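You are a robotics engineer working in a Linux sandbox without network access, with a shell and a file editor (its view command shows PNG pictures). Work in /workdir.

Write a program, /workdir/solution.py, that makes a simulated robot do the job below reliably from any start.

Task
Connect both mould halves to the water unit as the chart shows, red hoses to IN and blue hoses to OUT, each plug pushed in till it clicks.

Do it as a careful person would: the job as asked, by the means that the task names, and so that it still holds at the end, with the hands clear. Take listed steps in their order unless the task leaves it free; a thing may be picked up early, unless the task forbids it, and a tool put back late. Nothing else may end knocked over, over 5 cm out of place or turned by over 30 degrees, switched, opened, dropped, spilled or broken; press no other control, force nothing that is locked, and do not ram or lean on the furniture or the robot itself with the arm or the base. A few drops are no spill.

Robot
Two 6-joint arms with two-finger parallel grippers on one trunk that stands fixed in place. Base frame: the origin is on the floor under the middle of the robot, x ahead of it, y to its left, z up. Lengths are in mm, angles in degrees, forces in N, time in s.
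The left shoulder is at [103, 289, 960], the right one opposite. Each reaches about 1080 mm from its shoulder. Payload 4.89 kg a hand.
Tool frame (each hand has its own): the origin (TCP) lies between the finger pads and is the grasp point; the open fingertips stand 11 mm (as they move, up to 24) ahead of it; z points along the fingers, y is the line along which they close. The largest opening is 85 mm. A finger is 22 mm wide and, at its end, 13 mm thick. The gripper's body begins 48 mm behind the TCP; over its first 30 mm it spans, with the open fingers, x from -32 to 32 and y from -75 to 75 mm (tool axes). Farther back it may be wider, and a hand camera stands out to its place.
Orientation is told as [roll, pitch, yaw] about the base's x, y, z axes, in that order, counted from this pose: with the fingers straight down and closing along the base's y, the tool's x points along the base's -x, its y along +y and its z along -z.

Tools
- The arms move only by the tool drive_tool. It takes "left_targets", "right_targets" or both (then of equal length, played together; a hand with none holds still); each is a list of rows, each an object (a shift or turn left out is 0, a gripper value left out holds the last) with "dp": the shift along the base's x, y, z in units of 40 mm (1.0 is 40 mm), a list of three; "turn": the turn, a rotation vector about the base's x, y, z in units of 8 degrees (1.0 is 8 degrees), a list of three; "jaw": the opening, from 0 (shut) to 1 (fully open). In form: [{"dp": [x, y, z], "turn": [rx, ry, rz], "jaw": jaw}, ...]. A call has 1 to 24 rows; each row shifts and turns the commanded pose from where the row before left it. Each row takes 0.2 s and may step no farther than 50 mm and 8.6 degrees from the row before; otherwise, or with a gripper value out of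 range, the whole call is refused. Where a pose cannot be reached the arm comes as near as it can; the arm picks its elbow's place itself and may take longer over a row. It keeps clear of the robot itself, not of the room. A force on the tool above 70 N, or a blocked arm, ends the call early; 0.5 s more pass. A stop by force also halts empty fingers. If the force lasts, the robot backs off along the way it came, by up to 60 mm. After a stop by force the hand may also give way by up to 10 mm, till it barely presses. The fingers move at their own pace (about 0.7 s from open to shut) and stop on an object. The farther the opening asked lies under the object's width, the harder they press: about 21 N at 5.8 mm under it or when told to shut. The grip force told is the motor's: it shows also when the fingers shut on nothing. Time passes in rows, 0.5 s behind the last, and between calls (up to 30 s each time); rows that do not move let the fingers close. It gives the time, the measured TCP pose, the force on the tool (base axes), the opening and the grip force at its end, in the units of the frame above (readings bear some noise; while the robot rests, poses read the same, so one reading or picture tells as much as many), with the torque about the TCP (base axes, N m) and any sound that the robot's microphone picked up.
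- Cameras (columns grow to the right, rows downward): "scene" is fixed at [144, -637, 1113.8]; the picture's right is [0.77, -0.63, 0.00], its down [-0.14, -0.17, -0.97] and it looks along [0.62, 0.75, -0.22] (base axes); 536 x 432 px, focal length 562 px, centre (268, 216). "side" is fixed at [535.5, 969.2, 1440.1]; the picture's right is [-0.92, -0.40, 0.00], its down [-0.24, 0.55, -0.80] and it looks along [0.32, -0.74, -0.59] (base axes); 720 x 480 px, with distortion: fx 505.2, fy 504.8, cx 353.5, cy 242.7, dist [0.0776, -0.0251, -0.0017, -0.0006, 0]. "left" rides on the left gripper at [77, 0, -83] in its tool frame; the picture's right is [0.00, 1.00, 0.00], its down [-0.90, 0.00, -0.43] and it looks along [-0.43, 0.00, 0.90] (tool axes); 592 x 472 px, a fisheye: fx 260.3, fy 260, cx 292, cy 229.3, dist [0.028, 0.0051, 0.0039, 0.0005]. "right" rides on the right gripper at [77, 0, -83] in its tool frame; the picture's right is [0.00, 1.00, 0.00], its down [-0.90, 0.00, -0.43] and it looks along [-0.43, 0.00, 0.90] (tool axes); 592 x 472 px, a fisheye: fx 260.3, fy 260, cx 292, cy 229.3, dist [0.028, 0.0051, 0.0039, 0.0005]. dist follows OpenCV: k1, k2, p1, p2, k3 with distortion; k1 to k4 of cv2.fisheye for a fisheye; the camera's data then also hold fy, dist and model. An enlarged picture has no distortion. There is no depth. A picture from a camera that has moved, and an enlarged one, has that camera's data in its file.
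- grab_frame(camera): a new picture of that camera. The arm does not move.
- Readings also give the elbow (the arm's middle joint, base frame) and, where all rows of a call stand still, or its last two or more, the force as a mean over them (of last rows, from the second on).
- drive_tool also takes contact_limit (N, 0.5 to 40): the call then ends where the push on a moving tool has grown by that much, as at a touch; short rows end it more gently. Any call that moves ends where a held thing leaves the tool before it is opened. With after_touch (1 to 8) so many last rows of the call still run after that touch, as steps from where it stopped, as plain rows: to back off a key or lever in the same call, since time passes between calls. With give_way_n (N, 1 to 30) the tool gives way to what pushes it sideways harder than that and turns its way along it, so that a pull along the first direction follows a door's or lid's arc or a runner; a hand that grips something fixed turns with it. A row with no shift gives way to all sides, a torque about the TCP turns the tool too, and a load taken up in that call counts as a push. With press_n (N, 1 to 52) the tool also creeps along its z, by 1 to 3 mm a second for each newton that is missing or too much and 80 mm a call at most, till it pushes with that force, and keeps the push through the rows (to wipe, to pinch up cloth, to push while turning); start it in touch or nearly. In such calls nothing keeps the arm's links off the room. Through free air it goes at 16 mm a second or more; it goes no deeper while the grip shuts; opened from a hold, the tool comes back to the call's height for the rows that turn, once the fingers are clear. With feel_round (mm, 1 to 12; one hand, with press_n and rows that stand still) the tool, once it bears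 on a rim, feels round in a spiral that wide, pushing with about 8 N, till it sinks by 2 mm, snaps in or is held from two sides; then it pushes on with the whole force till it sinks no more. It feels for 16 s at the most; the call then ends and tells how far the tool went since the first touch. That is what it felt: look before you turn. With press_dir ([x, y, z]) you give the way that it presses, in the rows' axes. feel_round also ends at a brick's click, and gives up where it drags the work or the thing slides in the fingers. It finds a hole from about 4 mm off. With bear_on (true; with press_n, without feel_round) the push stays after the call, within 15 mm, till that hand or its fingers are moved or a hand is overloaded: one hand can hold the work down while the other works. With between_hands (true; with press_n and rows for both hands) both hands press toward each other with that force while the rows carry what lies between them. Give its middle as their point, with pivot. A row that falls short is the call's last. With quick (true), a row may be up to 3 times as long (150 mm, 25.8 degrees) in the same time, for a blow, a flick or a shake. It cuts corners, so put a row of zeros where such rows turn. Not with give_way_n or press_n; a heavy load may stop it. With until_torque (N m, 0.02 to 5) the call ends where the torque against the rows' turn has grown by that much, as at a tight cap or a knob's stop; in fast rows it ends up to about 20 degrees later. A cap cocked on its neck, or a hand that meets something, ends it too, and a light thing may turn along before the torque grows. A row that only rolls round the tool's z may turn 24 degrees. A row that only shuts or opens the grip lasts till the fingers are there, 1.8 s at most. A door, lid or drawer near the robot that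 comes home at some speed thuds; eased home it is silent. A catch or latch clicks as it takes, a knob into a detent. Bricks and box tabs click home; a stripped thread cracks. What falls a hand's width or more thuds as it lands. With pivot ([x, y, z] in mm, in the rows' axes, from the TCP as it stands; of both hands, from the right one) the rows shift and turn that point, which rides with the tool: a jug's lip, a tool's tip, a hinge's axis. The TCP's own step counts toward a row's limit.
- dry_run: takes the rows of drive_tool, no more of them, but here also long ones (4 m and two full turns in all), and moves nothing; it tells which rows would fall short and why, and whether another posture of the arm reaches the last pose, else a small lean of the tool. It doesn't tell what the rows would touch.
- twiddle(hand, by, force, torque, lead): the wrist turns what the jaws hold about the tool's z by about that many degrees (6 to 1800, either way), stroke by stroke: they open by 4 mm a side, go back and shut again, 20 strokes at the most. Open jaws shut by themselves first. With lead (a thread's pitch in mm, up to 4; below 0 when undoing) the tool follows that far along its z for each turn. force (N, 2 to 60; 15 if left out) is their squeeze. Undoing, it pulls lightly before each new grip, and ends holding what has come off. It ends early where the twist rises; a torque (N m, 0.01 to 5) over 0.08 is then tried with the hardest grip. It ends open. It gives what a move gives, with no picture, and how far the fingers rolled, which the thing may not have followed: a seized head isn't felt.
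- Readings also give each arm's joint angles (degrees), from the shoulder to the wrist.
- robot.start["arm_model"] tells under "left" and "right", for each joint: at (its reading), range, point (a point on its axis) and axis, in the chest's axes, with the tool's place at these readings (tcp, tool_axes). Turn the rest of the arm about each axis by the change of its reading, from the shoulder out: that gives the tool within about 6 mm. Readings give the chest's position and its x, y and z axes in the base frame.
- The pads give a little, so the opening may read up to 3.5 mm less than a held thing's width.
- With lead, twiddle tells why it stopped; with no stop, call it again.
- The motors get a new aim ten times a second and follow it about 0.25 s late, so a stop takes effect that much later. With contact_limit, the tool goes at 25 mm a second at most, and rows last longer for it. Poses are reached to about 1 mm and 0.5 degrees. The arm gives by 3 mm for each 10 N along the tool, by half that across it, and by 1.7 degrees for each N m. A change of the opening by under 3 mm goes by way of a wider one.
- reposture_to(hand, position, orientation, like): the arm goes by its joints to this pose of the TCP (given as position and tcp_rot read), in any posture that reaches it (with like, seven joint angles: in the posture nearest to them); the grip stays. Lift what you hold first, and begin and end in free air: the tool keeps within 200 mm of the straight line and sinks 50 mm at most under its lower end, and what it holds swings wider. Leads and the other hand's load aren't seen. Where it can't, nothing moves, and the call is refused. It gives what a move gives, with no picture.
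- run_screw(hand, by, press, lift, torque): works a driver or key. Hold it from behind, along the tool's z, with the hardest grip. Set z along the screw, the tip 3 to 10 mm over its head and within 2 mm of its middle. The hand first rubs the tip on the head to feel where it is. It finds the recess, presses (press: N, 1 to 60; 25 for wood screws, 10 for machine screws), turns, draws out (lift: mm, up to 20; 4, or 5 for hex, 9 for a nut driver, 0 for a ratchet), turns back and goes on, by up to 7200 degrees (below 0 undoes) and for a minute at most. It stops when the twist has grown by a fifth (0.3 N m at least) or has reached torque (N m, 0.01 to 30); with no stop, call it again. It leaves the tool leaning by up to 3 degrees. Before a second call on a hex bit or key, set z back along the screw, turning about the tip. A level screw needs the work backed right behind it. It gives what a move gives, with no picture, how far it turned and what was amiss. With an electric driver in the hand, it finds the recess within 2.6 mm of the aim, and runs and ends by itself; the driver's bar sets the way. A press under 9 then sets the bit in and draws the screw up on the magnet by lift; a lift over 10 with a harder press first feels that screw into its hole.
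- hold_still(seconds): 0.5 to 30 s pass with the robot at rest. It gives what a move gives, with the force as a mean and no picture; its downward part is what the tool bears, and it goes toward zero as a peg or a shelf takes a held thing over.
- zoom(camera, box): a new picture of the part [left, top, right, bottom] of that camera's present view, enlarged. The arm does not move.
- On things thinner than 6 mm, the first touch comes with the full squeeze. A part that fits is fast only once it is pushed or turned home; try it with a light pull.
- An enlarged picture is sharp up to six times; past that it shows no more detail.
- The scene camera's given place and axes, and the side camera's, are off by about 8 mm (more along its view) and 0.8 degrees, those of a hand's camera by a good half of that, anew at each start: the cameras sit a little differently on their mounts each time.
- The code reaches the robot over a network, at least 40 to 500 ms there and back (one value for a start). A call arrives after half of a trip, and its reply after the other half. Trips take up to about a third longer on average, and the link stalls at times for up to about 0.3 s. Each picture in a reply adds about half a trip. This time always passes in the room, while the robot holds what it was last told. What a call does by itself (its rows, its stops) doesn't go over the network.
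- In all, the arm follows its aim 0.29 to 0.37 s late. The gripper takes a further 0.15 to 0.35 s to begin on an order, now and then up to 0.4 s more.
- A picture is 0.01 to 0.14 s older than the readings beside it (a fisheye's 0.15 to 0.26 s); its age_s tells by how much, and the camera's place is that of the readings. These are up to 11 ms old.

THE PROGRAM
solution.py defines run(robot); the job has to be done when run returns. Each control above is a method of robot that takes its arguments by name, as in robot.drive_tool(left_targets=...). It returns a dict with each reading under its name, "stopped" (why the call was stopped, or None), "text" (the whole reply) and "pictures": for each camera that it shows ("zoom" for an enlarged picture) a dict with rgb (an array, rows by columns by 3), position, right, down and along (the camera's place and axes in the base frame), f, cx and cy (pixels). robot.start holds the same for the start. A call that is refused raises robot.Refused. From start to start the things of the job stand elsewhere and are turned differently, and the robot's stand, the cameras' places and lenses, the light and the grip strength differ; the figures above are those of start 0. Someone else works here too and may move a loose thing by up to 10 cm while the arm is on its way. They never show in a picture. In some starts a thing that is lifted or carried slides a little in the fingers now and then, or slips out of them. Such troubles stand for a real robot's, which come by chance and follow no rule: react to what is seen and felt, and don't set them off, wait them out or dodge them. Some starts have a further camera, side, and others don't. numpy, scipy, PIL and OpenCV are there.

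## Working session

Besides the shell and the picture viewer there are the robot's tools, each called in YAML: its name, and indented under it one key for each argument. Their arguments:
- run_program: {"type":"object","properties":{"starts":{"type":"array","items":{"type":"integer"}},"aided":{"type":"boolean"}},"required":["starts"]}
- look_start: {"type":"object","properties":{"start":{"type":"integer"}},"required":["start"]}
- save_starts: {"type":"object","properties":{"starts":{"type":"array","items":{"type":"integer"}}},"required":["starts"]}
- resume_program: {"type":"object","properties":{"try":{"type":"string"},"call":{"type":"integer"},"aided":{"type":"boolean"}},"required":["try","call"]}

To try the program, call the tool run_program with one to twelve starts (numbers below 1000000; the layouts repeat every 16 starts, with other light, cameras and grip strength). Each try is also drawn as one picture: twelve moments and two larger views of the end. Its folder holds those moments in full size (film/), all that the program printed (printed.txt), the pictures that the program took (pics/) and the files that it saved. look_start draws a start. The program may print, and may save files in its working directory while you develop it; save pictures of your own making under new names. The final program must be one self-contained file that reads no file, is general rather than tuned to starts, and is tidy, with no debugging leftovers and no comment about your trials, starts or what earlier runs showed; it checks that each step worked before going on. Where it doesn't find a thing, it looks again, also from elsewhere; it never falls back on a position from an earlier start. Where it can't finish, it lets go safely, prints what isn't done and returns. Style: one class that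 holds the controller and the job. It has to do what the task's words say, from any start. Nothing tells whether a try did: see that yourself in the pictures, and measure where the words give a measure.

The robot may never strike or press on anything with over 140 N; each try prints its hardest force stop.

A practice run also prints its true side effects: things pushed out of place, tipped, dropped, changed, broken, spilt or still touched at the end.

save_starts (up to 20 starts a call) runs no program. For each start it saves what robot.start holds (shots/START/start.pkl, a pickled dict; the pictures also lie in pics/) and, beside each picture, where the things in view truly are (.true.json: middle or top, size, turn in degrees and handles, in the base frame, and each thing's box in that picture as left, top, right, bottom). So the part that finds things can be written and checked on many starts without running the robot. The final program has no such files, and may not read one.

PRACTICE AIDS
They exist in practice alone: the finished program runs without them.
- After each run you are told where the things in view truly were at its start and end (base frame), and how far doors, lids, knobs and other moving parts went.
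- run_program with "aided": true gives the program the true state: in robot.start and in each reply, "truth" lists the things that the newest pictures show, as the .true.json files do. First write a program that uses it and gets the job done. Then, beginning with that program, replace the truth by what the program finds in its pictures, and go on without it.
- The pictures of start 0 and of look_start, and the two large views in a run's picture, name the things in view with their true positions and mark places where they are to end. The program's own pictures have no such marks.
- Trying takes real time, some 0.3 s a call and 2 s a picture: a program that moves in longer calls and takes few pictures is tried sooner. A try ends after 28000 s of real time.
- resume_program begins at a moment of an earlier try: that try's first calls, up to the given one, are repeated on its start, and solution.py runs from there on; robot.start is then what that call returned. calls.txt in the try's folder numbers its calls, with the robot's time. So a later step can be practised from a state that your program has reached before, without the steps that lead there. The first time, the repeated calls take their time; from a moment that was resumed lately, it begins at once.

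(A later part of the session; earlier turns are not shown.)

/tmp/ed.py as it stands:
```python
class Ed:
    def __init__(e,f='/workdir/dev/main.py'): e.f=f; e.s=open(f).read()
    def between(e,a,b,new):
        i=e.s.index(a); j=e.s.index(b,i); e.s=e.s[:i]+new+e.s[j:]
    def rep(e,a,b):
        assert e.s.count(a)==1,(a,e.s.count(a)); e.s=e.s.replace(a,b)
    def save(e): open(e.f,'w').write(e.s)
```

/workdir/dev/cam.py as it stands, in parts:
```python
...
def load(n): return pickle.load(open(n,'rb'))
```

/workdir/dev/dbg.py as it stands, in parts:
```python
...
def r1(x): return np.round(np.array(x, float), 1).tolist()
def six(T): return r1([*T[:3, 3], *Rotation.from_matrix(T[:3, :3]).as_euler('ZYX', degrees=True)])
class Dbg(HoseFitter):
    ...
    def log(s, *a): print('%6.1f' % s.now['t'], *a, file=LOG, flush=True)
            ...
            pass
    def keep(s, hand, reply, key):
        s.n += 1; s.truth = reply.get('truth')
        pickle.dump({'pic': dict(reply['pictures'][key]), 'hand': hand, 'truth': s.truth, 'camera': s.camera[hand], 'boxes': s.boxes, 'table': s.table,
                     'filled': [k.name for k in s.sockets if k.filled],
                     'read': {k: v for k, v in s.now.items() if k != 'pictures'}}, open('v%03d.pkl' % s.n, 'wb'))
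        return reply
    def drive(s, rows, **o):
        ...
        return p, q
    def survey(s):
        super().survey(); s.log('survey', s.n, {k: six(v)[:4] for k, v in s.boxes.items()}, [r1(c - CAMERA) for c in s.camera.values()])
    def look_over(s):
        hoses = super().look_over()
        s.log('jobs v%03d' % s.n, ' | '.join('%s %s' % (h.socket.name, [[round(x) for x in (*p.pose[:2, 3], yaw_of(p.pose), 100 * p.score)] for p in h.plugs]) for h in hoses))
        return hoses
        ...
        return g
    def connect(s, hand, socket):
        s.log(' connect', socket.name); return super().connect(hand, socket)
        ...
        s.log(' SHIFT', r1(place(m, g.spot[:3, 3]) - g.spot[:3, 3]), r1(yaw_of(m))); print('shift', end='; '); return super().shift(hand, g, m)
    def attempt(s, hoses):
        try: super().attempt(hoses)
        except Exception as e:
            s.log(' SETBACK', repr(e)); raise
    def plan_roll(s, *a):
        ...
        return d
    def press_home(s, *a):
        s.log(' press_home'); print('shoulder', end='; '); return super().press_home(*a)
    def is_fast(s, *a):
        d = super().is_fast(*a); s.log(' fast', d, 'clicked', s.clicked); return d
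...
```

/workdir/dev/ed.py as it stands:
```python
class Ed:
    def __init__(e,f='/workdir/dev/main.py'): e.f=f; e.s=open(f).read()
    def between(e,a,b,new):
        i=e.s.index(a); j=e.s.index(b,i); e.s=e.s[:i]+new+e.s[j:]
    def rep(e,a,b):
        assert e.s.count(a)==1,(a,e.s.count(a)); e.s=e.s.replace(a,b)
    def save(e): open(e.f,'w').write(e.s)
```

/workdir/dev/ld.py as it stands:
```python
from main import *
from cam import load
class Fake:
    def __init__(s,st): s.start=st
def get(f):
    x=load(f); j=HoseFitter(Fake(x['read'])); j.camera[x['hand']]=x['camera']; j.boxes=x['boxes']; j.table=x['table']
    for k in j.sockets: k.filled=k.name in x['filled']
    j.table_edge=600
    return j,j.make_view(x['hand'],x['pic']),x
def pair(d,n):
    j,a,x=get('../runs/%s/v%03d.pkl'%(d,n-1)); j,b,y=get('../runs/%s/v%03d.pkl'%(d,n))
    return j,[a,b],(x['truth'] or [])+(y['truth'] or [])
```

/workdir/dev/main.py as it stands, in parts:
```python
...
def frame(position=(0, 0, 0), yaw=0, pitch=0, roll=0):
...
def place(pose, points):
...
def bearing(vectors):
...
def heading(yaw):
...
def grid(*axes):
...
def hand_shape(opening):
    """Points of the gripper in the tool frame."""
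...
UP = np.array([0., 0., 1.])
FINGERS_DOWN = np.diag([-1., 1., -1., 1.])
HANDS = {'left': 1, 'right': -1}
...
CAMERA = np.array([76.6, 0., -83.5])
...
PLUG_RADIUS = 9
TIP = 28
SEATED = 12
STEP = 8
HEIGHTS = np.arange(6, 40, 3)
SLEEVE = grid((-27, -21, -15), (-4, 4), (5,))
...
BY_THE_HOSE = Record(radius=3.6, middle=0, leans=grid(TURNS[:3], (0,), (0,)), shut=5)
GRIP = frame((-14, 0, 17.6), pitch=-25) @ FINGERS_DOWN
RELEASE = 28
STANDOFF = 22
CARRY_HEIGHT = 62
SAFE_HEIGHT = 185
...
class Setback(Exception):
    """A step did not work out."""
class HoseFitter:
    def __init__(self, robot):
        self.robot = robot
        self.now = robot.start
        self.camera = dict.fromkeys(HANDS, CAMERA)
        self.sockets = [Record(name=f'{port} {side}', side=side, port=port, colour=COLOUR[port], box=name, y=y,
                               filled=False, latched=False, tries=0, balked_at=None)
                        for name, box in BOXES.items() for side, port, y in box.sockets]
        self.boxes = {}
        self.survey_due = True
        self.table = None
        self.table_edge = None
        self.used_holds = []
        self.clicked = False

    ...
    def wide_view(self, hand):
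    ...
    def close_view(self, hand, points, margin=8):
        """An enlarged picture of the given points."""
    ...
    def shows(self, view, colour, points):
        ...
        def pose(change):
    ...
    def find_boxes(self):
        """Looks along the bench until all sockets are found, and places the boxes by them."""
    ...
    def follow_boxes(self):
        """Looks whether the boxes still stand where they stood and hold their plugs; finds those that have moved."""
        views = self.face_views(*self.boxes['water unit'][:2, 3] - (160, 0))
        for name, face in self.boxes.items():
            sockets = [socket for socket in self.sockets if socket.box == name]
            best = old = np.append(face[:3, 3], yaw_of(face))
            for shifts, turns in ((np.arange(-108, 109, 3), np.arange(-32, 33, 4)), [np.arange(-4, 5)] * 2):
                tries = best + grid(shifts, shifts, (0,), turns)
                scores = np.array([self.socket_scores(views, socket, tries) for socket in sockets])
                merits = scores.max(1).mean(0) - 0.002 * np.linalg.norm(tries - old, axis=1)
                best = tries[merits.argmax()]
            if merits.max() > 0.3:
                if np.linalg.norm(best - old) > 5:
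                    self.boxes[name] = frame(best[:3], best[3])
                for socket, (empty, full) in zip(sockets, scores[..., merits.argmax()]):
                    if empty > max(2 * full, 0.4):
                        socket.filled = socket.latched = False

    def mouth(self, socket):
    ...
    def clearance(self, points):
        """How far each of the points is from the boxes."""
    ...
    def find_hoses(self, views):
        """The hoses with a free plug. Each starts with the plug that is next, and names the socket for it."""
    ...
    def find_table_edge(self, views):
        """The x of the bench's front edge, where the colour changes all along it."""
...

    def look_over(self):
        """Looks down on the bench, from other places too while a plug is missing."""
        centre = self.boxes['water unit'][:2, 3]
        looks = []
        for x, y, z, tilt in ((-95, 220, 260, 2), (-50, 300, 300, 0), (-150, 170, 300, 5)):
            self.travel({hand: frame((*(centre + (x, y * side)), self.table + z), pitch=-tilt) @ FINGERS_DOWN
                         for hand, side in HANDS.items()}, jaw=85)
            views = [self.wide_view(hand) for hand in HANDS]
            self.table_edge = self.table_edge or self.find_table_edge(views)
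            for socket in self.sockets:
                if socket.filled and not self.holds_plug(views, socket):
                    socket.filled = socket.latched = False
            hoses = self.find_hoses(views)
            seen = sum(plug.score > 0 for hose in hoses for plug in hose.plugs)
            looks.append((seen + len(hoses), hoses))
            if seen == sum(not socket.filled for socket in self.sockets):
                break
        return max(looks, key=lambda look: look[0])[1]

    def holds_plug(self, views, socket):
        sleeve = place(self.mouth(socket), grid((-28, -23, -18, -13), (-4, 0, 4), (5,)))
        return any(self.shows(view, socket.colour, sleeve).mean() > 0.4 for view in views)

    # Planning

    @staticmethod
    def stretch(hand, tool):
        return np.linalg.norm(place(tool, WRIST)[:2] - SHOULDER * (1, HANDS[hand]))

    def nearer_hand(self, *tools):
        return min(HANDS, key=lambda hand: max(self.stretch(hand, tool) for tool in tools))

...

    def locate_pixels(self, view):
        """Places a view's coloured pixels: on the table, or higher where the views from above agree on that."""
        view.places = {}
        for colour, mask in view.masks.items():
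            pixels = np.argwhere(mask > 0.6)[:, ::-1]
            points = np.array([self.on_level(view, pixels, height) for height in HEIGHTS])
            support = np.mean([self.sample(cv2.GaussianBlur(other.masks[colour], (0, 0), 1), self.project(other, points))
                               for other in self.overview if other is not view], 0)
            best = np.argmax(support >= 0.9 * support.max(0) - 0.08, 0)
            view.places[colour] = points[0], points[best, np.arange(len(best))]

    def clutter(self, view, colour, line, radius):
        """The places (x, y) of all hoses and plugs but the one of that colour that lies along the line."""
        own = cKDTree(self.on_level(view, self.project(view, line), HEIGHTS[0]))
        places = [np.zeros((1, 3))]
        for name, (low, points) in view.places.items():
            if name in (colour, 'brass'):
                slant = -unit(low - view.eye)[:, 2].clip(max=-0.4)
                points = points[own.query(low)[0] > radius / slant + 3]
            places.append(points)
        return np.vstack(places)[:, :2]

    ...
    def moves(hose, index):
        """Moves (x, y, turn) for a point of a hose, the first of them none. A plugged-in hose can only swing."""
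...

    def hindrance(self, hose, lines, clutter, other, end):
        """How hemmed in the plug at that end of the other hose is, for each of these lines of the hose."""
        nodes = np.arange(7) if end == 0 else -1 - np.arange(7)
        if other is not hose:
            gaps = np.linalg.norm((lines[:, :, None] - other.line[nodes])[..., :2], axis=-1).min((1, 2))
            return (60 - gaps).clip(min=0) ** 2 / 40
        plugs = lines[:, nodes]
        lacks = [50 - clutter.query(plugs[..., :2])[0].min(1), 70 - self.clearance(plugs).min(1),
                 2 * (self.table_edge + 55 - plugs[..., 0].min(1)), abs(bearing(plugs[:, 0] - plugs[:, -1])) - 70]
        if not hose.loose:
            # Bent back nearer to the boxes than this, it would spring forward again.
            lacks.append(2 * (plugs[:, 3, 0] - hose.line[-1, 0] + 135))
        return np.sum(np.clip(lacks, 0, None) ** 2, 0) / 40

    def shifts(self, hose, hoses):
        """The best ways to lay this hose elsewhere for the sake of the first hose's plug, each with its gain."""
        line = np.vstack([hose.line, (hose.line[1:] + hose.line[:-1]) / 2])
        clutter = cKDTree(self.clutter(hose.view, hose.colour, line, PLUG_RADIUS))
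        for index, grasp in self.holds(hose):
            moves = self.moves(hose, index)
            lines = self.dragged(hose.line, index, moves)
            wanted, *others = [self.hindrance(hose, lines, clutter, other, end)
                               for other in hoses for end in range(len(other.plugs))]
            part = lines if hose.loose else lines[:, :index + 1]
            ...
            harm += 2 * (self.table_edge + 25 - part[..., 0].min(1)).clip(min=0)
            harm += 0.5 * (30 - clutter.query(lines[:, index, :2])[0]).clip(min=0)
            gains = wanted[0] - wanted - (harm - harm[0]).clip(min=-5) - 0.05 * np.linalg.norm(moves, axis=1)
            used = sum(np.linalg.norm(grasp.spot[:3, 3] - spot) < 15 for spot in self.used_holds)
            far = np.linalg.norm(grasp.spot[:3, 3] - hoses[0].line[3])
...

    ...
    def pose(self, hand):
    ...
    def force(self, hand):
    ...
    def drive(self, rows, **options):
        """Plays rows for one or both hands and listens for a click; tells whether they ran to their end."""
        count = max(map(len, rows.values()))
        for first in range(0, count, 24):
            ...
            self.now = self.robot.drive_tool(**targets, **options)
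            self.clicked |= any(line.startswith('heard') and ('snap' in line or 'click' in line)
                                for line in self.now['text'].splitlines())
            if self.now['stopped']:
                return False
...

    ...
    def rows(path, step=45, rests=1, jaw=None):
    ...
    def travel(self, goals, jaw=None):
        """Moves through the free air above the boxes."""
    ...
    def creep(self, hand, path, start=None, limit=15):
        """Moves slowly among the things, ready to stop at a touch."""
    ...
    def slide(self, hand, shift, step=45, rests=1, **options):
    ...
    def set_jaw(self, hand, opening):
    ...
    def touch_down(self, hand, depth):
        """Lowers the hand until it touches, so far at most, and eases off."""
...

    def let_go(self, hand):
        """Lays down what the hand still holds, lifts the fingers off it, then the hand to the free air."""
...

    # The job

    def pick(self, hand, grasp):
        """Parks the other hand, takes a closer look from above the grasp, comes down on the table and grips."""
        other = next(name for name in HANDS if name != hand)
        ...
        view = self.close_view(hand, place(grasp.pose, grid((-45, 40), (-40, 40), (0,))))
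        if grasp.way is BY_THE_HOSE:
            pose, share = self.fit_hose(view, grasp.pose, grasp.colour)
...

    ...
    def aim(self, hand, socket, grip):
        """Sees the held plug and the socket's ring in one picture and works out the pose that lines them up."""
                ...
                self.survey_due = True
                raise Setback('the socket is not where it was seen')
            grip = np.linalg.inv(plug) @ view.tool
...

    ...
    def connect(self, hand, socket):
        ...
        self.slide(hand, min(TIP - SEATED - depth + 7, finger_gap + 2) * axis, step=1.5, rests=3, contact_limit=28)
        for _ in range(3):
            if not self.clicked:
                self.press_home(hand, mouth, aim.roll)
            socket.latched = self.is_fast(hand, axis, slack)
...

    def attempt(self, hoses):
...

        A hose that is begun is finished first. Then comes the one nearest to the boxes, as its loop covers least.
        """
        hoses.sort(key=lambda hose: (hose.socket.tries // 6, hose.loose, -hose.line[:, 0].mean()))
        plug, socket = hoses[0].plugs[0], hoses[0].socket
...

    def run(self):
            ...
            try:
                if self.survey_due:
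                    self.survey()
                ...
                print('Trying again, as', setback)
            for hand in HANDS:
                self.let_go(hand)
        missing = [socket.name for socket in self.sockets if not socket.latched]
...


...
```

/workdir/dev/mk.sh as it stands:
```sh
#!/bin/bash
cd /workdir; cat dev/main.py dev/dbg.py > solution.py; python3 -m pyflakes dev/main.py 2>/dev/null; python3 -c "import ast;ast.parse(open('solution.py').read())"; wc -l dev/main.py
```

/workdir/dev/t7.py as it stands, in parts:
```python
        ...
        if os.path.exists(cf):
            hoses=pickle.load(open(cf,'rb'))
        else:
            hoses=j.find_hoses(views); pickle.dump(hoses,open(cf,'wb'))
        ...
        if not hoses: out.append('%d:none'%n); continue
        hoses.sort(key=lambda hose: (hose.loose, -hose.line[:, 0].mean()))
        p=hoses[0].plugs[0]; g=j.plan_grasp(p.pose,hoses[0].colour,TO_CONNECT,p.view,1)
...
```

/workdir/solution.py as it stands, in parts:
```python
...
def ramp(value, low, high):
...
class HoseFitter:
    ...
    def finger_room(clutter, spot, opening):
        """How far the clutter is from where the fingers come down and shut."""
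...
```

```bash
cd /workdir; awk '$1>=612 && $1<=660' runs/016_start1/log.txt | cut -c1-250 | grep -v jobs | tail -22; python3 - <<'E'
import sys; sys.path.insert(0,'/workdir/dev')
from cam import load
for n in range(90,96,1):
    x=load('/workdir/runs/016_start1/v%03d.pkl'%n)
    print(n,x['read']['t'],[(t['centre']) for t in x['truth'] if t['name']=='blue hose plug' and -20<t['centre'][1]<130],end=';')
E
```

```text
 612.4 CHOSE left red way C at [671.1, -9.1] yaw 66 lean [-25.0, -0.0] open 28 room 149.7 merit 26.0 True
 625.6    drv l 4 15 [667.1, -15.3, 812.8] [-0.1, -24.9, 66.1] F [-0.2, 0.2, 0.2] w 27.8 0.0 
 625.6  hover v090 q 0.87 d [2.4, 3.4, -0.4, -0.9, 0.5] at [671.4, -0.0, 748.9, 65.1, 0.5] err [1.1, 2.3, -0.1, 0.1, 0.5] tilt 90
 625.6  regrasp v090 way C at [668.9, -5.5] yaw 65 lean [-25.0, 0.0] open 28 room 150.7 merit 26.0 True
 628.7    drv l 3 8 [664.6, -16.0, 774.4] [-0.1, -24.9, 65.1] F [0.2, 0.2, 0.1] w 27.8 0.1 
 631.2    drv l 8 4 [666.3, -16.7, 766.6] [-0.1, -24.9, 65.1] F [-0.7, -0.5, 1.5] w 27.8 0.0 stopped in row 8 (left hand): the force on the tool changed by as much as was asked; the c
 632.8    drv l 2  [665.8, -15.0, 767.3] [-0.1, -24.9, 65.1] F [0.1, 0.6, 1.4] w 17.8 25.9 
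 632.8  connect SUPPLY B
 644.7    drv l 13 15 [798.1, 114.9, 788.2] [0.0, -25.5, -0.4] F [-4.0, 0.7, 4.0] w 17.8 26.0 
 644.7  held v091 q 0.85 d [0.3, 0.4, -0.8, 0.2, -0.1] at [814.1, 115.3, 770.1, -0.1, -0.7] err [0.1, 1.3, 0.1, -0.1, -0.7] tilt 91
 644.7  ring q 0.14 d [-0.3, -0.2, -1.0] at [863.0, 113.3, 768.7, -0.6] tip [-20.9, 1.7, 1.7]
 644.7  SETBACK Setback('the socket is not where it was seen')
 647.4    drv l 2 15 [784.0, 113.4, 789.8] [-0.4, -26.6, -0.2] F [-1.7, 2.1, 1.0] w 17.8 25.5 stopped in row 1 (left hand): the force on the tool changed by as much as was asked; the c
 651.3    drv l 16 4 [784.5, 113.3, 779.5] [-0.3, -26.5, 0.1] F [-0.1, 0.6, 1.3] w 17.8 25.5 
 657.3    drv l 2  [784.7, 113.4, 779.5] [-0.2, -26.3, 0.0] F [-2.9, 0.5, 0.5] w 29.0 0.1 
 659.3    drv l 1 25 [764.2, 115.4, 801.6] [-0.1, -26.5, -0.5] F [-0.2, -0.2, -0.2] w 27.7 0.1  heard: pop
90 625.6 [[834.0, 75.0, 771.0]];91 644.7 [[834.0, 76.0, 771.0]];92 664.7 [[839.0, 38.0, 752.0]];93 664.7 [[839.0, 38.0, 752.0]];94 667.7 [[839.0, 38.0, 752.0]];95 667.7 [[839.0, 38.0, 752.0]];
```

```bash
cd /workdir/dev; python3 - <<'E'
from ed import Ed
e=Ed()
e.rep("""        self.survey_due = True
        self.table = None
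""","""        self.boxes_in_doubt = False
        self.overview = []
        self.table = None
""")
e.rep("""                for socket, (empty, full) in zip(sockets, scores[..., merits.argmax()]):
                    if empty > max(2 * full, 0.4):
                        socket.filled = socket.latched = False
""","""                for socket, empty in zip(sockets, scores[:, 0, merits.argmax()]):
                    if empty > 0.55:
                        socket.filled = socket.latched = False
        self.boxes_in_doubt = False
""")
e.between("            views = [self.wide_view(hand) for hand in HANDS]","            seen = sum(plug.score","""            self.overview = [self.wide_view(hand) for hand in HANDS]
            self.table_edge = self.table_edge or self.find_table_edge(self.overview)
            if self.boxes_in_doubt or not all(self.holds_plug(socket) for socket in self.sockets if socket.filled):
                self.follow_boxes()
            for view in self.overview:
                self.locate_pixels(view)
            hoses = self.find_hoses(self.overview)
""")
e.between("    def holds_plug(","    # Planning","""    def holds_plug(self, socket):
        sleeve = place(self.mouth(socket), SLEEVE)
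        return any(self.shows(view, socket.colour, sleeve).mean() > 0.4 for view in self.overview)

""")
# move locate_pixels up to the finding section
i=e.s.index("    def locate_pixels"); k=e.s.index("    def clutter(")
blk=e.s[i:k]; e.s=e.s[:i]+e.s[k:]
e.rep("    def look_over(self):",blk+"    def look_over(self):")
e.rep("""            harm += 0.5 * (30 - clutter.query(lines[:, index, :2])[0]).clip(min=0)
            gains = wanted[0] - wanted - (harm - harm[0]).clip(min=-5) - 0.05 * np.linalg.norm(moves, axis=1)
""","""            way = np.linspace(lines[0, index, :2], lines[:, index, :2], 6)[2:]
            harm += 0.5 * (30 - clutter.query(way)[0].min(0)).clip(min=0)
            gains = wanted[0] - wanted - (harm - harm[0]).clip(min=-5) - 0.05 * np.linalg.norm(moves, axis=1)
            gains[~self.stays_on_table(lines, index, moves)] = 0
""")
e.rep("    def hindrance(self","""    def stays_on_table(self, lines, index, moves):
        \"\"\"After which moves the plugs keep off the bench's edge, even if the hose straightens out from the hand.\"\"\"
        arms = STEP * (np.array([0, lines.shape[1] - 1]) - index)
        tangent = bearing(lines[0, index + 2] - lines[0, index - 2])
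        ends = lines[:, [0, -1], 0]
        straight = lines[:, index, :1] + arms * heading(tangent + moves[:, 2:])[..., 0]
        nearest = np.where(abs(arms) < 290, np.minimum(ends, straight), ends)
        return np.all(nearest > np.minimum(self.table_edge + 30, ends[0] - 1), 1)

    def hindrance(self""")
e.rep("""            self.clicked |= any(line.startswith('heard') and ('snap' in line or 'click' in line)
                                for line in self.now['text'].splitlines())
""","""            heard = ' '.join(line for line in self.now['text'].splitlines() if line.startswith('heard'))
            self.clicked |= 'snap' in heard or 'click' in heard
            if 'pop' in heard:
                for socket in self.sockets:
                    socket.latched &= all(abs(self.pose(hand)[1, 3] - self.mouth(socket)[1, 3]) > 130 for hand in rows)
""")
e.rep("""        \"\"\"Plays rows for one or both hands and listens for a click; tells whether they ran to their end.\"\"\"
""","""        \"\"\"Plays rows for one or both hands and tells whether they ran to their end.

        A plug clicks as it latches, and pops as it comes loose; the plugs near the hand are then in doubt.
        \"\"\"
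""")
e.between("    def let_go(","    # The job","""    def approach(self, hand, tool, opening):
        \"\"\"Parks the other hand and brings this one to just above a pose.\"\"\"
        other = next(name for name in HANDS if name != hand)
        self.travel({hand: frame((self.table + SAFE_HEIGHT - tool[2, 3]) * UP) @ tool,
                     other: frame((520, 480 * HANDS[other], self.table + 330)) @ FINGERS_DOWN}, jaw=opening)
        self.creep(hand, [frame(45 * UP) @ tool])

    def let_go(self, hand):
        \"\"\"Lays down the plug that the hand still holds, and rises to the free air; it opens wider if it snags.\"\"\"
        if not self.boxes or self.pose(hand)[2, 3] > self.table + SAFE_HEIGHT - 10:
            return
        if self.now[hand + '_grasp_force'] > 4:
            drop = place(self.pose(hand), hand_shape(2 * PLUG_RADIUS))[:, 2].min() - self.table
            if self.now[hand + '_grip_width'] > 14 and drop > 8:
                if self.clearance(self.pose(hand)[:3, 3]) < 80:
                    self.slide(hand, (-45, 0, 0), contact_limit=8)
                self.touch_down(hand, drop)
            self.set_jaw(hand, max(self.now[hand + '_grip_width'], RELEASE))
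        back = (8, 0, -30)
        for opening, limit in ((45, 10), (85, 10), (85, 20), (85, 30)):
            clear = self.pose(hand) @ frame(back)
            top = frame((self.table + SAFE_HEIGHT - clear[2, 3]) * UP) @ clear
            if self.drive({hand: self.rows([self.pose(hand), clear, top], rests=0)}, contact_limit=limit):
                return
            self.set_jaw(hand, opening)
            back = (-10, 0, 0)

""")
e.between('        """Parks the other hand, takes a closer look',"        if grasp.way is BY_THE_HOSE:",'''        """Takes a closer look from above the grasp, comes down on the table and grips."""
        self.approach(hand, grasp.tool, grasp.opening)
        view = self.close_view(hand, place(grasp.pose, grid((-45, 40), (-40, 40), (0,))))
        self.locate_pixels(view)
''')
e.rep("                self.survey_due = True\n                raise Setback('the socket is not","                raise Setback('the socket is not")
e.between("    def press_home(","    def connect(",'''    def make_fast(self, hand, socket, mouth, roll, slack):
        """Tries a plug in its socket. While it is loose, grips its ferrule and pushes on the sleeve's shoulder."""
        for _ in range(3):
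            if not self.clicked:
                self.set_jaw(hand, RELEASE)
                self.creep(hand, [mouth @ frame(FERRULE, roll=roll) @ GRIP])
                self.set_jaw(hand, 0)
                self.slide(hand, 17 * mouth[:3, 0], step=1.5, rests=3, contact_limit=30)
            self.clicked = False
            socket.latched = self.is_fast(hand, mouth[:3, 0], slack)
            if socket.latched:
                break
        self.set_jaw(hand, RELEASE)

    def secure(self, socket):
        """Goes back to a plug that sits in its socket but may not be latched."""
        socket.tries += 1
        mouth = self.mouth(socket)
        roll = self.plan_roll(mouth, GRIP)
        tool = mouth @ frame(FERRULE, roll=roll) @ GRIP
        hand = self.nearer_hand(tool)
        self.approach(hand, tool, RELEASE)
        self.clicked = False
        self.make_fast(hand, socket, mouth, roll, self.force(hand))

''')
e.rep("SEATED = 12\n","SEATED = 12\n")
e.rep("RELEASE = 28\n","FERRULE = (-SEATED - 30, 0, -2.5)\nRELEASE = 28\n")
e.between("        for _ in range(3):\n            if not self.clicked:\n                self.press_home","    def attempt(","        self.make_fast(hand, socket, mouth, aim.roll, slack)\n\n")
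e.rep("""Then comes the one nearest to the boxes, as its loop covers least.""","""Blue comes before red, as its loop lies inside the red one.""")
e.rep("(hose.socket.tries // 6, hose.loose, -hose.line[:, 0].mean())","(hose.socket.tries // 6, hose.loose, hose.colour != 'blue', -hose.line[:, 0].mean())")
e.between("                if self.survey_due:","            for hand in HANDS:\n                self.let_go","""                if not self.boxes:
                    self.find_boxes()
                hoses = self.look_over()
                unsure = [socket for socket in self.sockets if socket.filled and not socket.latched]
                if unsure and (not hoses or unsure[0].tries < 6):
                    self.secure(unsure[0])
                elif hoses:
                    self.attempt(hoses)
                else:
                    break
            except (Setback, self.robot.Refused) as setback:
                print('Trying again, as', setback)
                self.boxes_in_doubt = bool(self.boxes)
""")
e.save()
d=Ed('/workdir/dev/dbg.py')
d.between("    def survey(s):","    def look_over","""    def find_boxes(s):
        super().find_boxes(); s.log('survey', s.n, {k: six(v)[:4] for k, v in s.boxes.items()}, [r1(c - CAMERA) for c in s.camera.values()])
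    def follow_boxes(s):
        old = dict(s.boxes); super().follow_boxes()
        moved = {k: six(v)[:4] for k, v in s.boxes.items() if v is not old[k]}
        s.log('follow', s.n, moved, ''.join('.xX'[k.filled + k.latched] for k in s.sockets))
        if moved: print('moved', end='; ')
    def secure(s, k):
        s.log('SECURE', k.name); print('secure', end='; '); super().secure(k)
""")
d.between("    def press_home","    def is_fast","""    def make_fast(s, *a):
        if not s.clicked: s.log(' press_home'); print('shoulder', end='; ')
        return super().make_fast(*a)
""")
d.rep("'jobs v%03d' % s.n","'jobs v%03d' % s.wide")
d.rep("    def keep(s,","    def wide_view(s, h):\n        v = super().wide_view(h); s.wide = s.n; return v\n    def keep(s,")
d.save()
l=Ed('/workdir/dev/ld.py')
l.rep("    return j,[a,b]","    j.overview=[a,b]\n    if j.table and a.fisheye is not None: j.locate_pixels(a); j.locate_pixels(b)\n    return j,[a,b]")
l.save()
t=Ed('/workdir/dev/t7.py')
t.rep("(hose.loose, -hose.line[:, 0].mean())","(hose.loose, hose.colour!='blue', -hose.line[:, 0].mean())")
t.rep("hoses=pickle.load(open(cf,'rb'))\n","hoses=pickle.load(open(cf,'rb'))\n")
t.save()
E
rm -f /tmp/h_*.pkl; nproc; time python3 t7.py 016_start1:28 016_start3:25 016_start4:6 016_start5:6,21,24,43 016_start6:24 016_start7:19,35 016_start8:32,82 016_start9:34 016_start11:27 016_start13:10,38,41 016_start15:43
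```

```text
2
016_start1 28:e599 4/4 SUPPLY B SHIFT 3.6s
016_start3 25:e601 4/4 SUPPLY A SHIFT 1.7s
016_start4 6:e603 8/8 RETURN A SHIFT 0.9s
016_start5 6:e600 8/8 RETURN B SHIFT 2.7s | 21:e598 5/5 IN B SHIFT 1.7s | 24:e600 5/5 IN B SHIFT 1.8s | 43:e600 2/2 RETURN B SHIFT 1.3s
016_start6 24:e597 4/4 SUPPLY B SHIFT 3.3s
016_start7 19:e601 5/5 OUT B SHIFT 2.2s | 35:e599 2/2 SUPPLY B SHIFT 1.4s
016_start8 32:e600 3/4 SUPPLY A SHIFT 1.8s | 82:e598 2/2 SUPPLY A SHIFT 1.5s
016_start9 34:e603 2/2 SUPPLY A SHIFT 1.8s
016_start11 27:e597 4/4 SUPPLY A SHIFT 3.4s
016_start13 10:e597 7/7 IN B SHIFT 1.8s | 38:e599 4/4 RETURN B SHIFT 2.7s | 41:e597 4/4 RETURN B SHIFT 0.9s
016_start15 43:e598 2/2 SUPPLY A SHIFT 1.0s
real	1m32.699s
user	1m19.990s
sys	0m8.894s
```

View /workdir/pics/t.png

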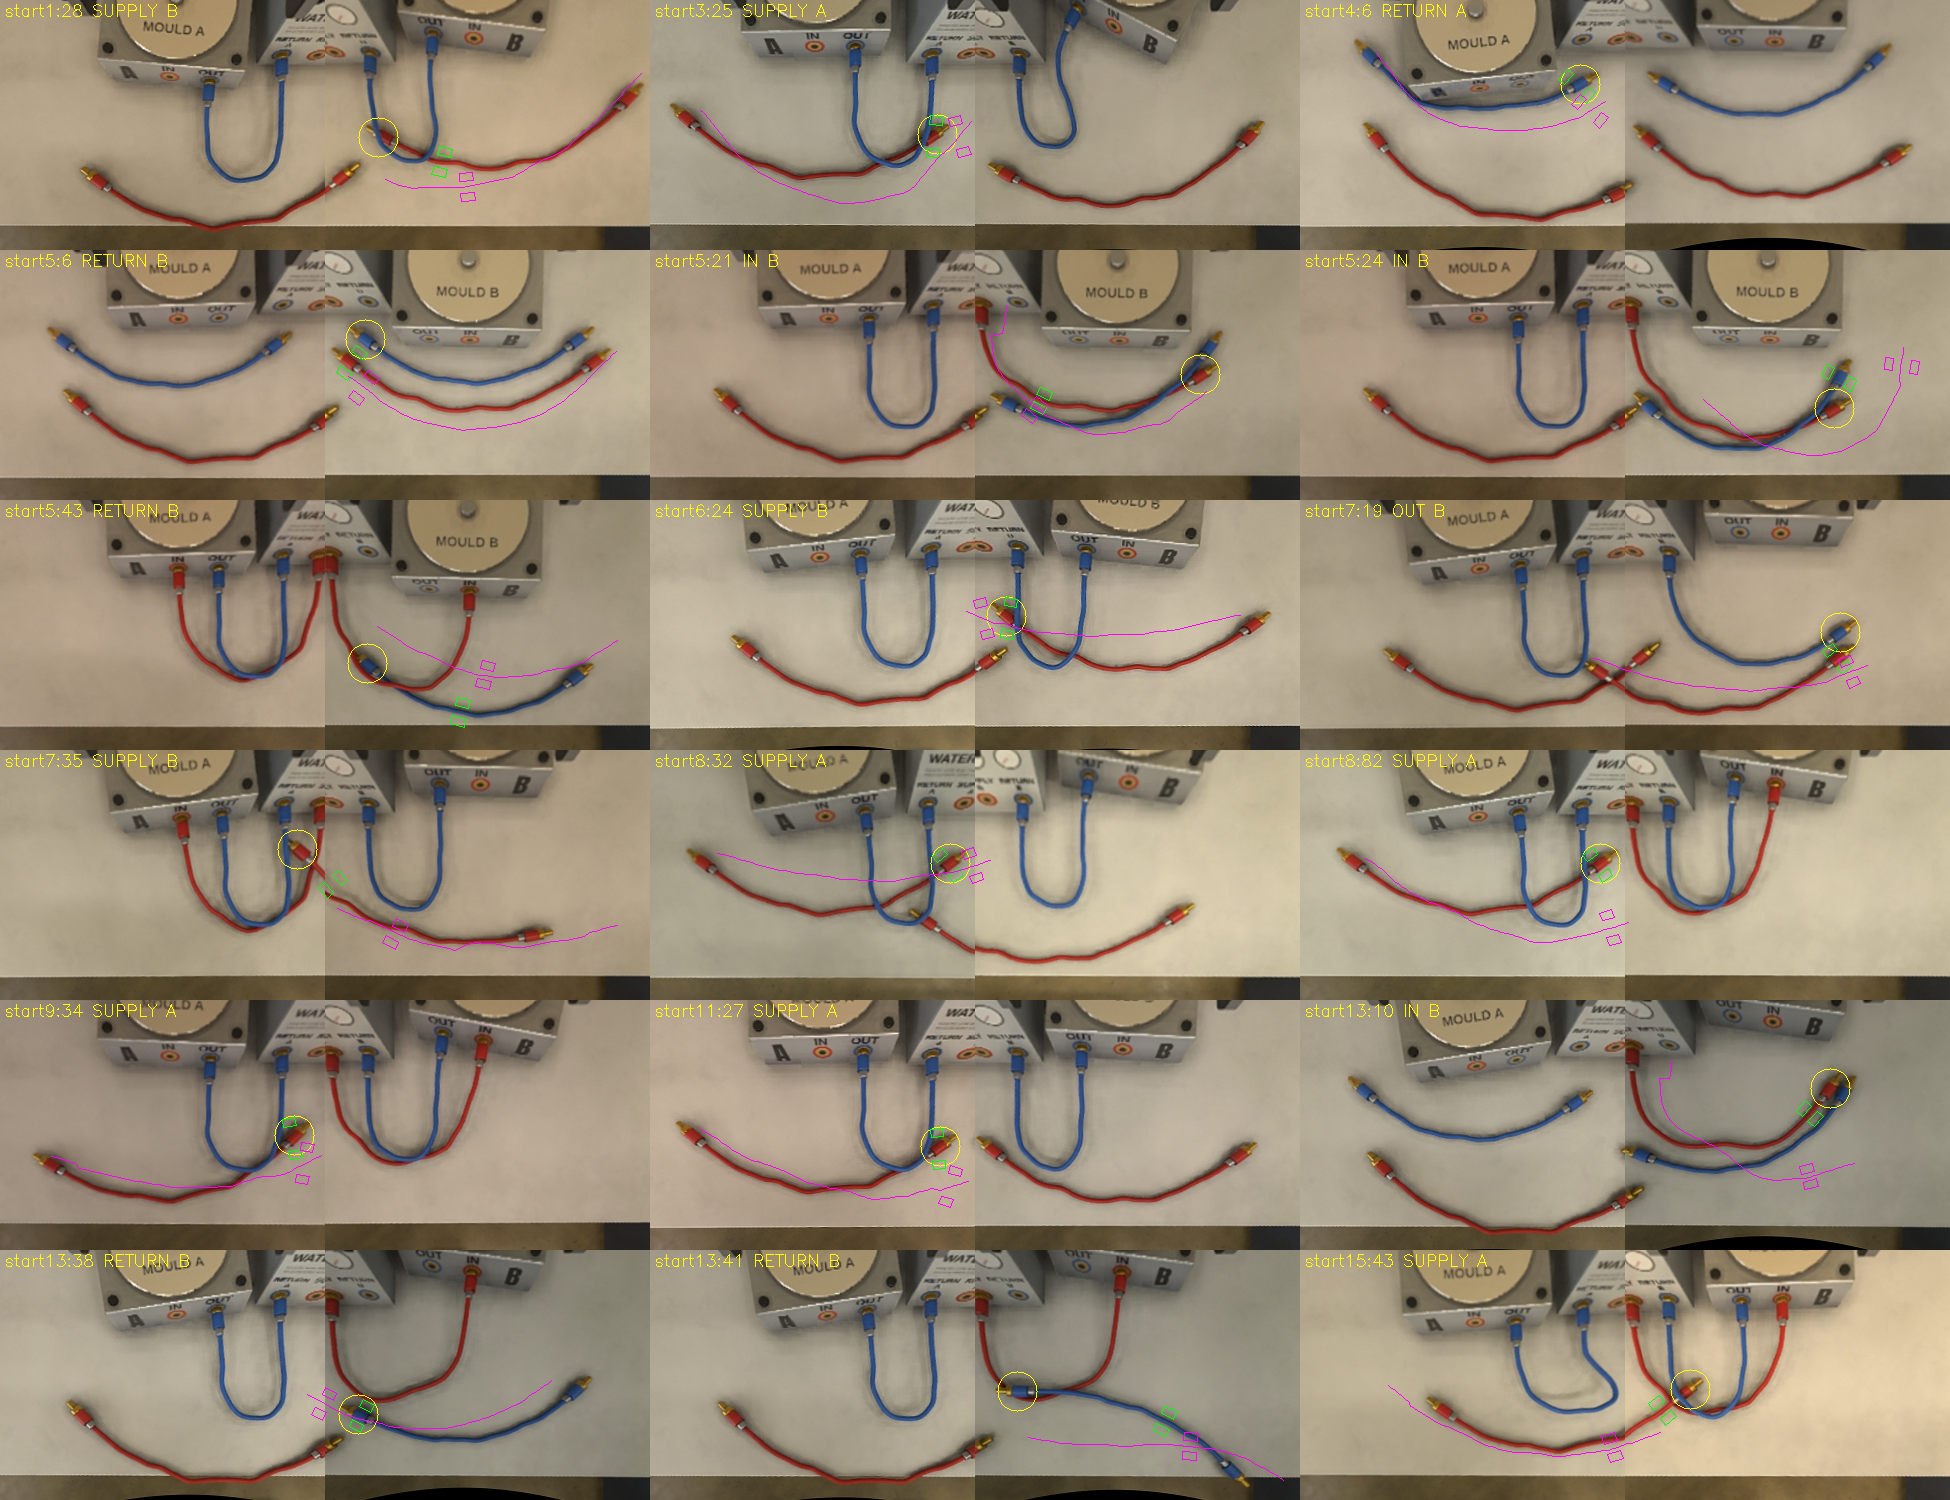

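```bash
cd /workdir/dev; python3 - <<'E'
from ed import Ed
e=Ed()
e.rep('"""The places (x, y) of all hoses and plugs','"""Points on all hoses and plugs')
e.rep("        return np.vstack(places)[:, :2]\n","        return np.vstack(places)\n")
e.between("    @staticmethod\n    def finger_room","    def plan_grasp",'''    def finger_room(self, clutter, spot, opening):
        """How far the clutter is from where the fingers come down and shut. What is raised counts as nearer."""
        places = abs((clutter - spot[:3, 3])[:, :2] @ spot[:2, :2]) - (12, opening / 2 + 12)
        return np.min(np.linalg.norm(places.clip(min=0), axis=1) - 3 * ramp(clutter[:, 2] - self.table, 10, 25))

''')
e.rep("clutter = cKDTree(self.clutter(hose.view, hose.colour, line, PLUG_RADIUS))","clutter = cKDTree(self.clutter(hose.view, hose.colour, line, PLUG_RADIUS)[:, :2])")
e.save()
E
cat > hook.py <<'E'

class Dbg(Dbg):
    k = 0
    def connect(s, hand, socket):
        s.k += 1; s.cut = s.k in (1, 2, 4, 6); s.first = True
        super().connect(hand, socket)
        if s.k in (3, 7): socket.latched = False
    def slide(s, hand, shift, step=45, rests=1, **o):
        if o.get('contact_limit') == 28 and s.cut:
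            if s.k in (1, 2): o['contact_limit'] = 6
            else: shift = np.array(shift) * 0.1
        return super().slide(hand, shift, step, rests, **o)
    def make_fast(s, hand, *a):
        if s.k in (2, 6) and s.first:
            s.first = False; s.set_jaw(hand, RELEASE); return
        return super().make_fast(hand, *a)
E
./mk.sh; cat hook.py >> ../solution.py
```

```text
1054 dev/main.py
```

run_program:
  starts: [33,45,34,42]
  aided: true

```text
start 33: the program ran to its end; ended at 1483 s after 526 calls; force stops 0; side effects: none; picture: runs/017_start33/film.png
truly, at the start (base frame, mm): red hose middle [622.0, 305.0, 745.0]; red hose plug middle [682.0, 108.0, 749.0], turned -141.0 degrees; red hose plug middle [675.0, 504.0, 749.0], turned -37.0 degrees; blue hose middle [759.0, 380.0, 745.0]; blue hose plug middle [808.0, 208.0, 749.0], turned -143.0 degrees; blue hose plug middle [811.0, 550.0, 749.0], turned -39.0 degrees; red hose middle [719.0, -155.0, 745.0]; red hose plug middle [744.0, 49.0, 749.0], turned -29.0 degrees; red hose plug middle [806.0, -342.0, 749.0], turned -133.0 degrees; blue hose middle [750.0, -51.0, 748.0]; blue hose plug middle [798.0, 122.0, 749.0], turned -37.0 degrees; blue hose plug middle [800.0, -220.0, 749.0], turned -142.0 degrees
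truly, at the end (base frame, mm): red hose middle [732.0, 271.0, 765.0]; red hose plug middle [854.0, 163.0, 772.0], turned -89.0 degrees; red hose plug middle [817.0, 388.0, 772.0], turned -94.0 degrees; blue hose middle [733.0, 265.0, 761.0]; blue hose plug middle [852.0, 216.0, 772.0], turned -86.0 degrees; blue hose plug middle [812.0, 329.0, 771.0], turned -96.0 degrees; red hose middle [751.0, 11.0, 759.0]; red hose plug middle [856.0, 109.0, 772.0], turned -90.0 degrees; red hose plug middle [865.0, -92.0, 771.0], turned -96.0 degrees; blue hose middle [767.0, 4.0, 769.0]; blue hose plug middle [858.0, 55.0, 772.0], turned -90.0 degrees; blue hose plug middle [879.0, -33.0, 771.0], turned -94.0 degrees; mould half middle [913.0, 375.0, 780.0], turned -95.0 degrees; mould half middle [969.0, -99.0, 780.0], turned -97.0 degrees; water unit middle [952.0, 139.0, 805.0], turned -88.0 degrees
shift; shoulder; secure; shoulder; secure; shoulder; shoulder; shift; secure; shoulder; Trying again, as there is no room for the fingers
moved; Trying again, as the hand met something or lost the plug
shift; Trying again, as the hand met something or lost the plug
Trying again, as the hand met something or lost the plug
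moved; shift; Trying again, as the hose is no longer where it was seen
moved; shift; Trying again, as the hose is no longer where it was seen
shift; Trying again, as the hose is no longer where it was seen
shift; secure; shoulder; secure; shoulder; shift; Trying again, as the plug did not go in
shift; shift; Trying again, as there is no room for the fingers
shift; Not connected: RETURN A
t=1482 pics=180 tries=30

start 45: the program ran to its end; ended at 1765 s after 611 calls; force stops 0; side effects: none; picture: runs/017_start45/film.png
truly, at the start (base frame, mm): red hose middle [616.0, 337.0, 745.0]; red hose plug middle [647.0, 134.0, 749.0], turned -149.0 degrees; red hose plug middle [698.0, 526.0, 749.0], turned -46.0 degrees; blue hose middle [760.0, 388.0, 745.0]; blue hose plug middle [801.0, 214.0, 749.0], turned -145.0 degrees; blue hose plug middle [819.0, 556.0, 749.0], turned -41.0 degrees; red hose middle [845.0, -207.0, 745.0]; red hose plug middle [839.0, -2.0, 749.0], turned -21.0 degrees; red hose plug middle [957.0, -381.0, 749.0], turned -125.0 degrees; blue hose middle [717.0, -62.0, 745.0]; blue hose plug middle [714.0, 116.0, 749.0], turned -21.0 degrees; blue hose plug middle [816.0, -210.0, 749.0], turned -125.0 degrees; mould half middle [932.0, 383.0, 780.0], turned -81.0 degrees
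truly, at the end (base frame, mm): red hose middle [742.0, 258.0, 759.0]; red hose plug middle [866.0, 167.0, 772.0], turned -90.0 degrees; red hose plug middle [835.0, 372.0, 772.0], turned -81.0 degrees; blue hose middle [751.0, 255.0, 765.0]; blue hose plug middle [862.0, 220.0, 772.0], turned -88.0 degrees; blue hose plug middle [844.0, 314.0, 772.0], turned -83.0 degrees; red hose middle [775.0, 12.0, 759.0]; red hose plug middle [865.0, 113.0, 771.0], turned -91.0 degrees; red hose plug middle [898.0, -92.0, 772.0], turned -96.0 degrees; blue hose middle [784.0, 9.0, 766.0]; blue hose plug middle [864.0, 60.0, 772.0], turned -93.0 degrees; blue hose plug middle [906.0, -33.0, 772.0], turned -95.0 degrees; water unit middle [963.0, 139.0, 805.0], turned -91.0 degrees; mould half middle [932.0, 383.0, 780.0], turned -81.0 degrees; mould half middle [995.0, -100.0, 780.0], turned -98.0 degrees; hose chart middle [1169.0, 464.0, 873.0], turned -93.0 degrees
shoulder; secure; shoulder; secure; shoulder; shoulder; shift; Trying again, as the hand met something or lost the plug
Trying again, as the hose is no longer where it was seen
shift; Trying again, as the hose is no longer where it was seen
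Trying again, as the hose is no longer where it was seen
shift; Trying again, as the hose is no longer where it was seen
Trying again, as the hose is no longer where it was seen
moved; moved; Trying again, as the hose is no longer where it was seen
shift; Trying again, as the hose is no longer where it was seen
Trying again, as the hose is no longer where it was seen
secure; shoulder; shift; Trying again, as the hose is no longer where it was seen
Trying again, as the hose is no longer where it was seen
shift; Trying again, as the hose is no longer where it was seen
Trying again, as the hose is no longer where it was seen
shift; Trying again, as the hose is no longer where it was seen
Trying again, as the hose is no longer where it was seen
shift; shift; shift; Trying again, as the hose is no longer where it was seen
Trying again, as the hose is no longer where it was seen
shift; Trying again, as the hose is no longer where it was seen
Trying again, as the hose is no longer where it was seen
shift; Trying again, as there is no room for the fingers
Trying again, as the hose is no longer where it was seen
shift; Trying again, as there is no room for the fingers
Trying again, as the hose is no longer where it was seen
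moved; shift; Trying again, as the hose is no longer where it was seen
Trying again, as the hose is no longer where it was seen
Not connected: RETURN A
t=1765 pics=256 tries=40

start 34: the program ran to its end; ended at 721 s after 269 calls; force stops 0; side effects: none; picture: runs/017_start34/film.png
truly, at the start (base frame, mm): red hose middle [682.0, 312.0, 745.0]; red hose plug middle [711.0, 108.0, 749.0], turned -150.0 degrees; red hose plug middle [765.0, 500.0, 749.0], turned -46.0 degrees; blue hose middle [767.0, 320.0, 745.0]; blue hose plug middle [798.0, 145.0, 749.0], turned -148.0 degrees; blue hose plug middle [835.0, 485.0, 749.0], turned -44.0 degrees; red hose middle [699.0, -168.0, 745.0]; red hose plug middle [752.0, 31.0, 749.0], turned -37.0 degrees; red hose plug middle [759.0, -365.0, 749.0], turned -141.0 degrees; blue hose middle [781.0, -170.0, 745.0]; blue hose plug middle [824.0, 3.0, 749.0], turned -36.0 degrees; blue hose plug middle [837.0, -339.0, 749.0], turned -140.0 degrees
truly, at the end (base frame, mm): red hose middle [724.0, 213.0, 761.0]; red hose plug middle [851.0, 117.0, 772.0], turned -90.0 degrees; red hose plug middle [811.0, 323.0, 772.0], turned -91.0 degrees; blue hose middle [730.0, 207.0, 767.0]; blue hose plug middle [851.0, 170.0, 772.0], turned -87.0 degrees; blue hose plug middle [811.0, 263.0, 772.0], turned -91.0 degrees; red hose middle [727.0, -39.0, 760.0]; red hose plug middle [851.0, 63.0, 772.0], turned -90.0 degrees; red hose plug middle [813.0, -154.0, 772.0], turned -89.0 degrees; blue hose middle [730.0, -32.0, 765.0]; blue hose plug middle [851.0, 10.0, 772.0], turned -92.0 degrees; blue hose plug middle [808.0, -95.0, 771.0], turned -88.0 degrees; mould half middle [908.0,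 318.0, 780.0], turned -90.0 degrees; mould half middle [910.0, -148.0, 780.0], turned -90.0 degrees; water unit middle [948.0, 90.0, 805.0], turned -90.0 degrees; hose chart middle [1150.0, 437.0, 873.0], turned -87.0 degrees
shift; shoulder; secure; shoulder; secure; shoulder; shift; shoulder; secure; shoulder; shift; secure; shoulder; All eight plugs are clicked in.
t=720 pics=75 tries=15

start 42: the program ran to its end; ended at 1526 s after 561 calls; force stops 0; side effects: none; picture: runs/017_start42/film.png
truly, at the start (base frame, mm): red hose middle [639.0, 442.0, 745.0]; red hose plug middle [652.0, 237.0, 749.0], turned -154.0 degrees; red hose plug middle [736.0, 624.0, 749.0], turned -50.0 degrees; blue hose middle [831.0, 506.0, 745.0]; blue hose plug middle [826.0, 328.0, 749.0], turned -160.0 degrees; blue hose plug middle [932.0, 653.0, 749.0], turned -56.0 degrees; red hose middle [690.0, 59.0, 745.0]; red hose plug middle [766.0, 251.0, 749.0], turned -43.0 degrees; red hose plug middle [728.0, -144.0, 749.0], turned -147.0 degrees; blue hose middle [782.0, -9.0, 745.0]; blue hose plug middle [817.0, 165.0, 749.0], turned -33.0 degrees; blue hose plug middle [847.0, -175.0, 749.0], turned -137.0 degrees
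truly, at the end (base frame, mm): red hose middle [745.0, 372.0, 758.0]; red hose plug middle [851.0, 267.0, 772.0], turned -90.0 degrees; red hose plug middle [852.0, 485.0, 771.0], turned -85.0 degrees; blue hose middle [753.0, 371.0, 766.0]; blue hose plug middle [851.0, 320.0, 772.0], turned -88.0 degrees; blue hose plug middle [858.0, 426.0, 772.0], turned -87.0 degrees; red hose middle [741.0, 112.0, 758.0]; red hose plug middle [851.0, 213.0, 772.0], turned -90.0 degrees; red hose plug middle [848.0, 10.0, 772.0], turned -92.0 degrees; blue hose middle [749.0, 117.0, 766.0]; blue hose plug middle [851.0, 159.0, 772.0], turned -92.0 degrees; blue hose plug middle [852.0, 70.0, 772.0], turned -92.0 degrees; mould half middle [945.0, 8.0, 780.0], turned -94.0 degrees; mould half middle [950.0, 489.0, 780.0], turned -85.0 degrees; water unit middle [948.0, 240.0, 805.0], turned -90.0 degrees
shoulder; secure; shoulder; secure; shoulder; shoulder; secure; shoulder; shift; Trying again, as there is no room for the fingers
shift; Trying again, as the hand met something or lost the plug
shift; Trying again, as the hand met something or lost the plug
Trying again, as the hose is no longer where it was seen
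shift; Trying again, as the hose is no longer where it was seen
secure; shoulder; Trying again, as the hose is no longer where it was seen
moved; Trying again, as the hose is no longer where it was seen
Trying again, as the hose is no longer where it was seen
shift; Trying again, as the hose is no longer where it was seen
moved; Trying again, as the hose is no longer where it was seen
moved; shift; Trying again, as the hose is no longer where it was seen
Trying again, as the hose is no longer where it was seen
shift; Trying again, as the fingers missed
Trying again, as the hose is no longer where it was seen
shift; Trying again, as there is no room for the fingers
Trying again, as the hose is no longer where it was seen
shift; secure; shoulder; secure; shoulder; secure; shoulder; All eight plugs are clicked in.
t=1526 pics=179 tries=35
```

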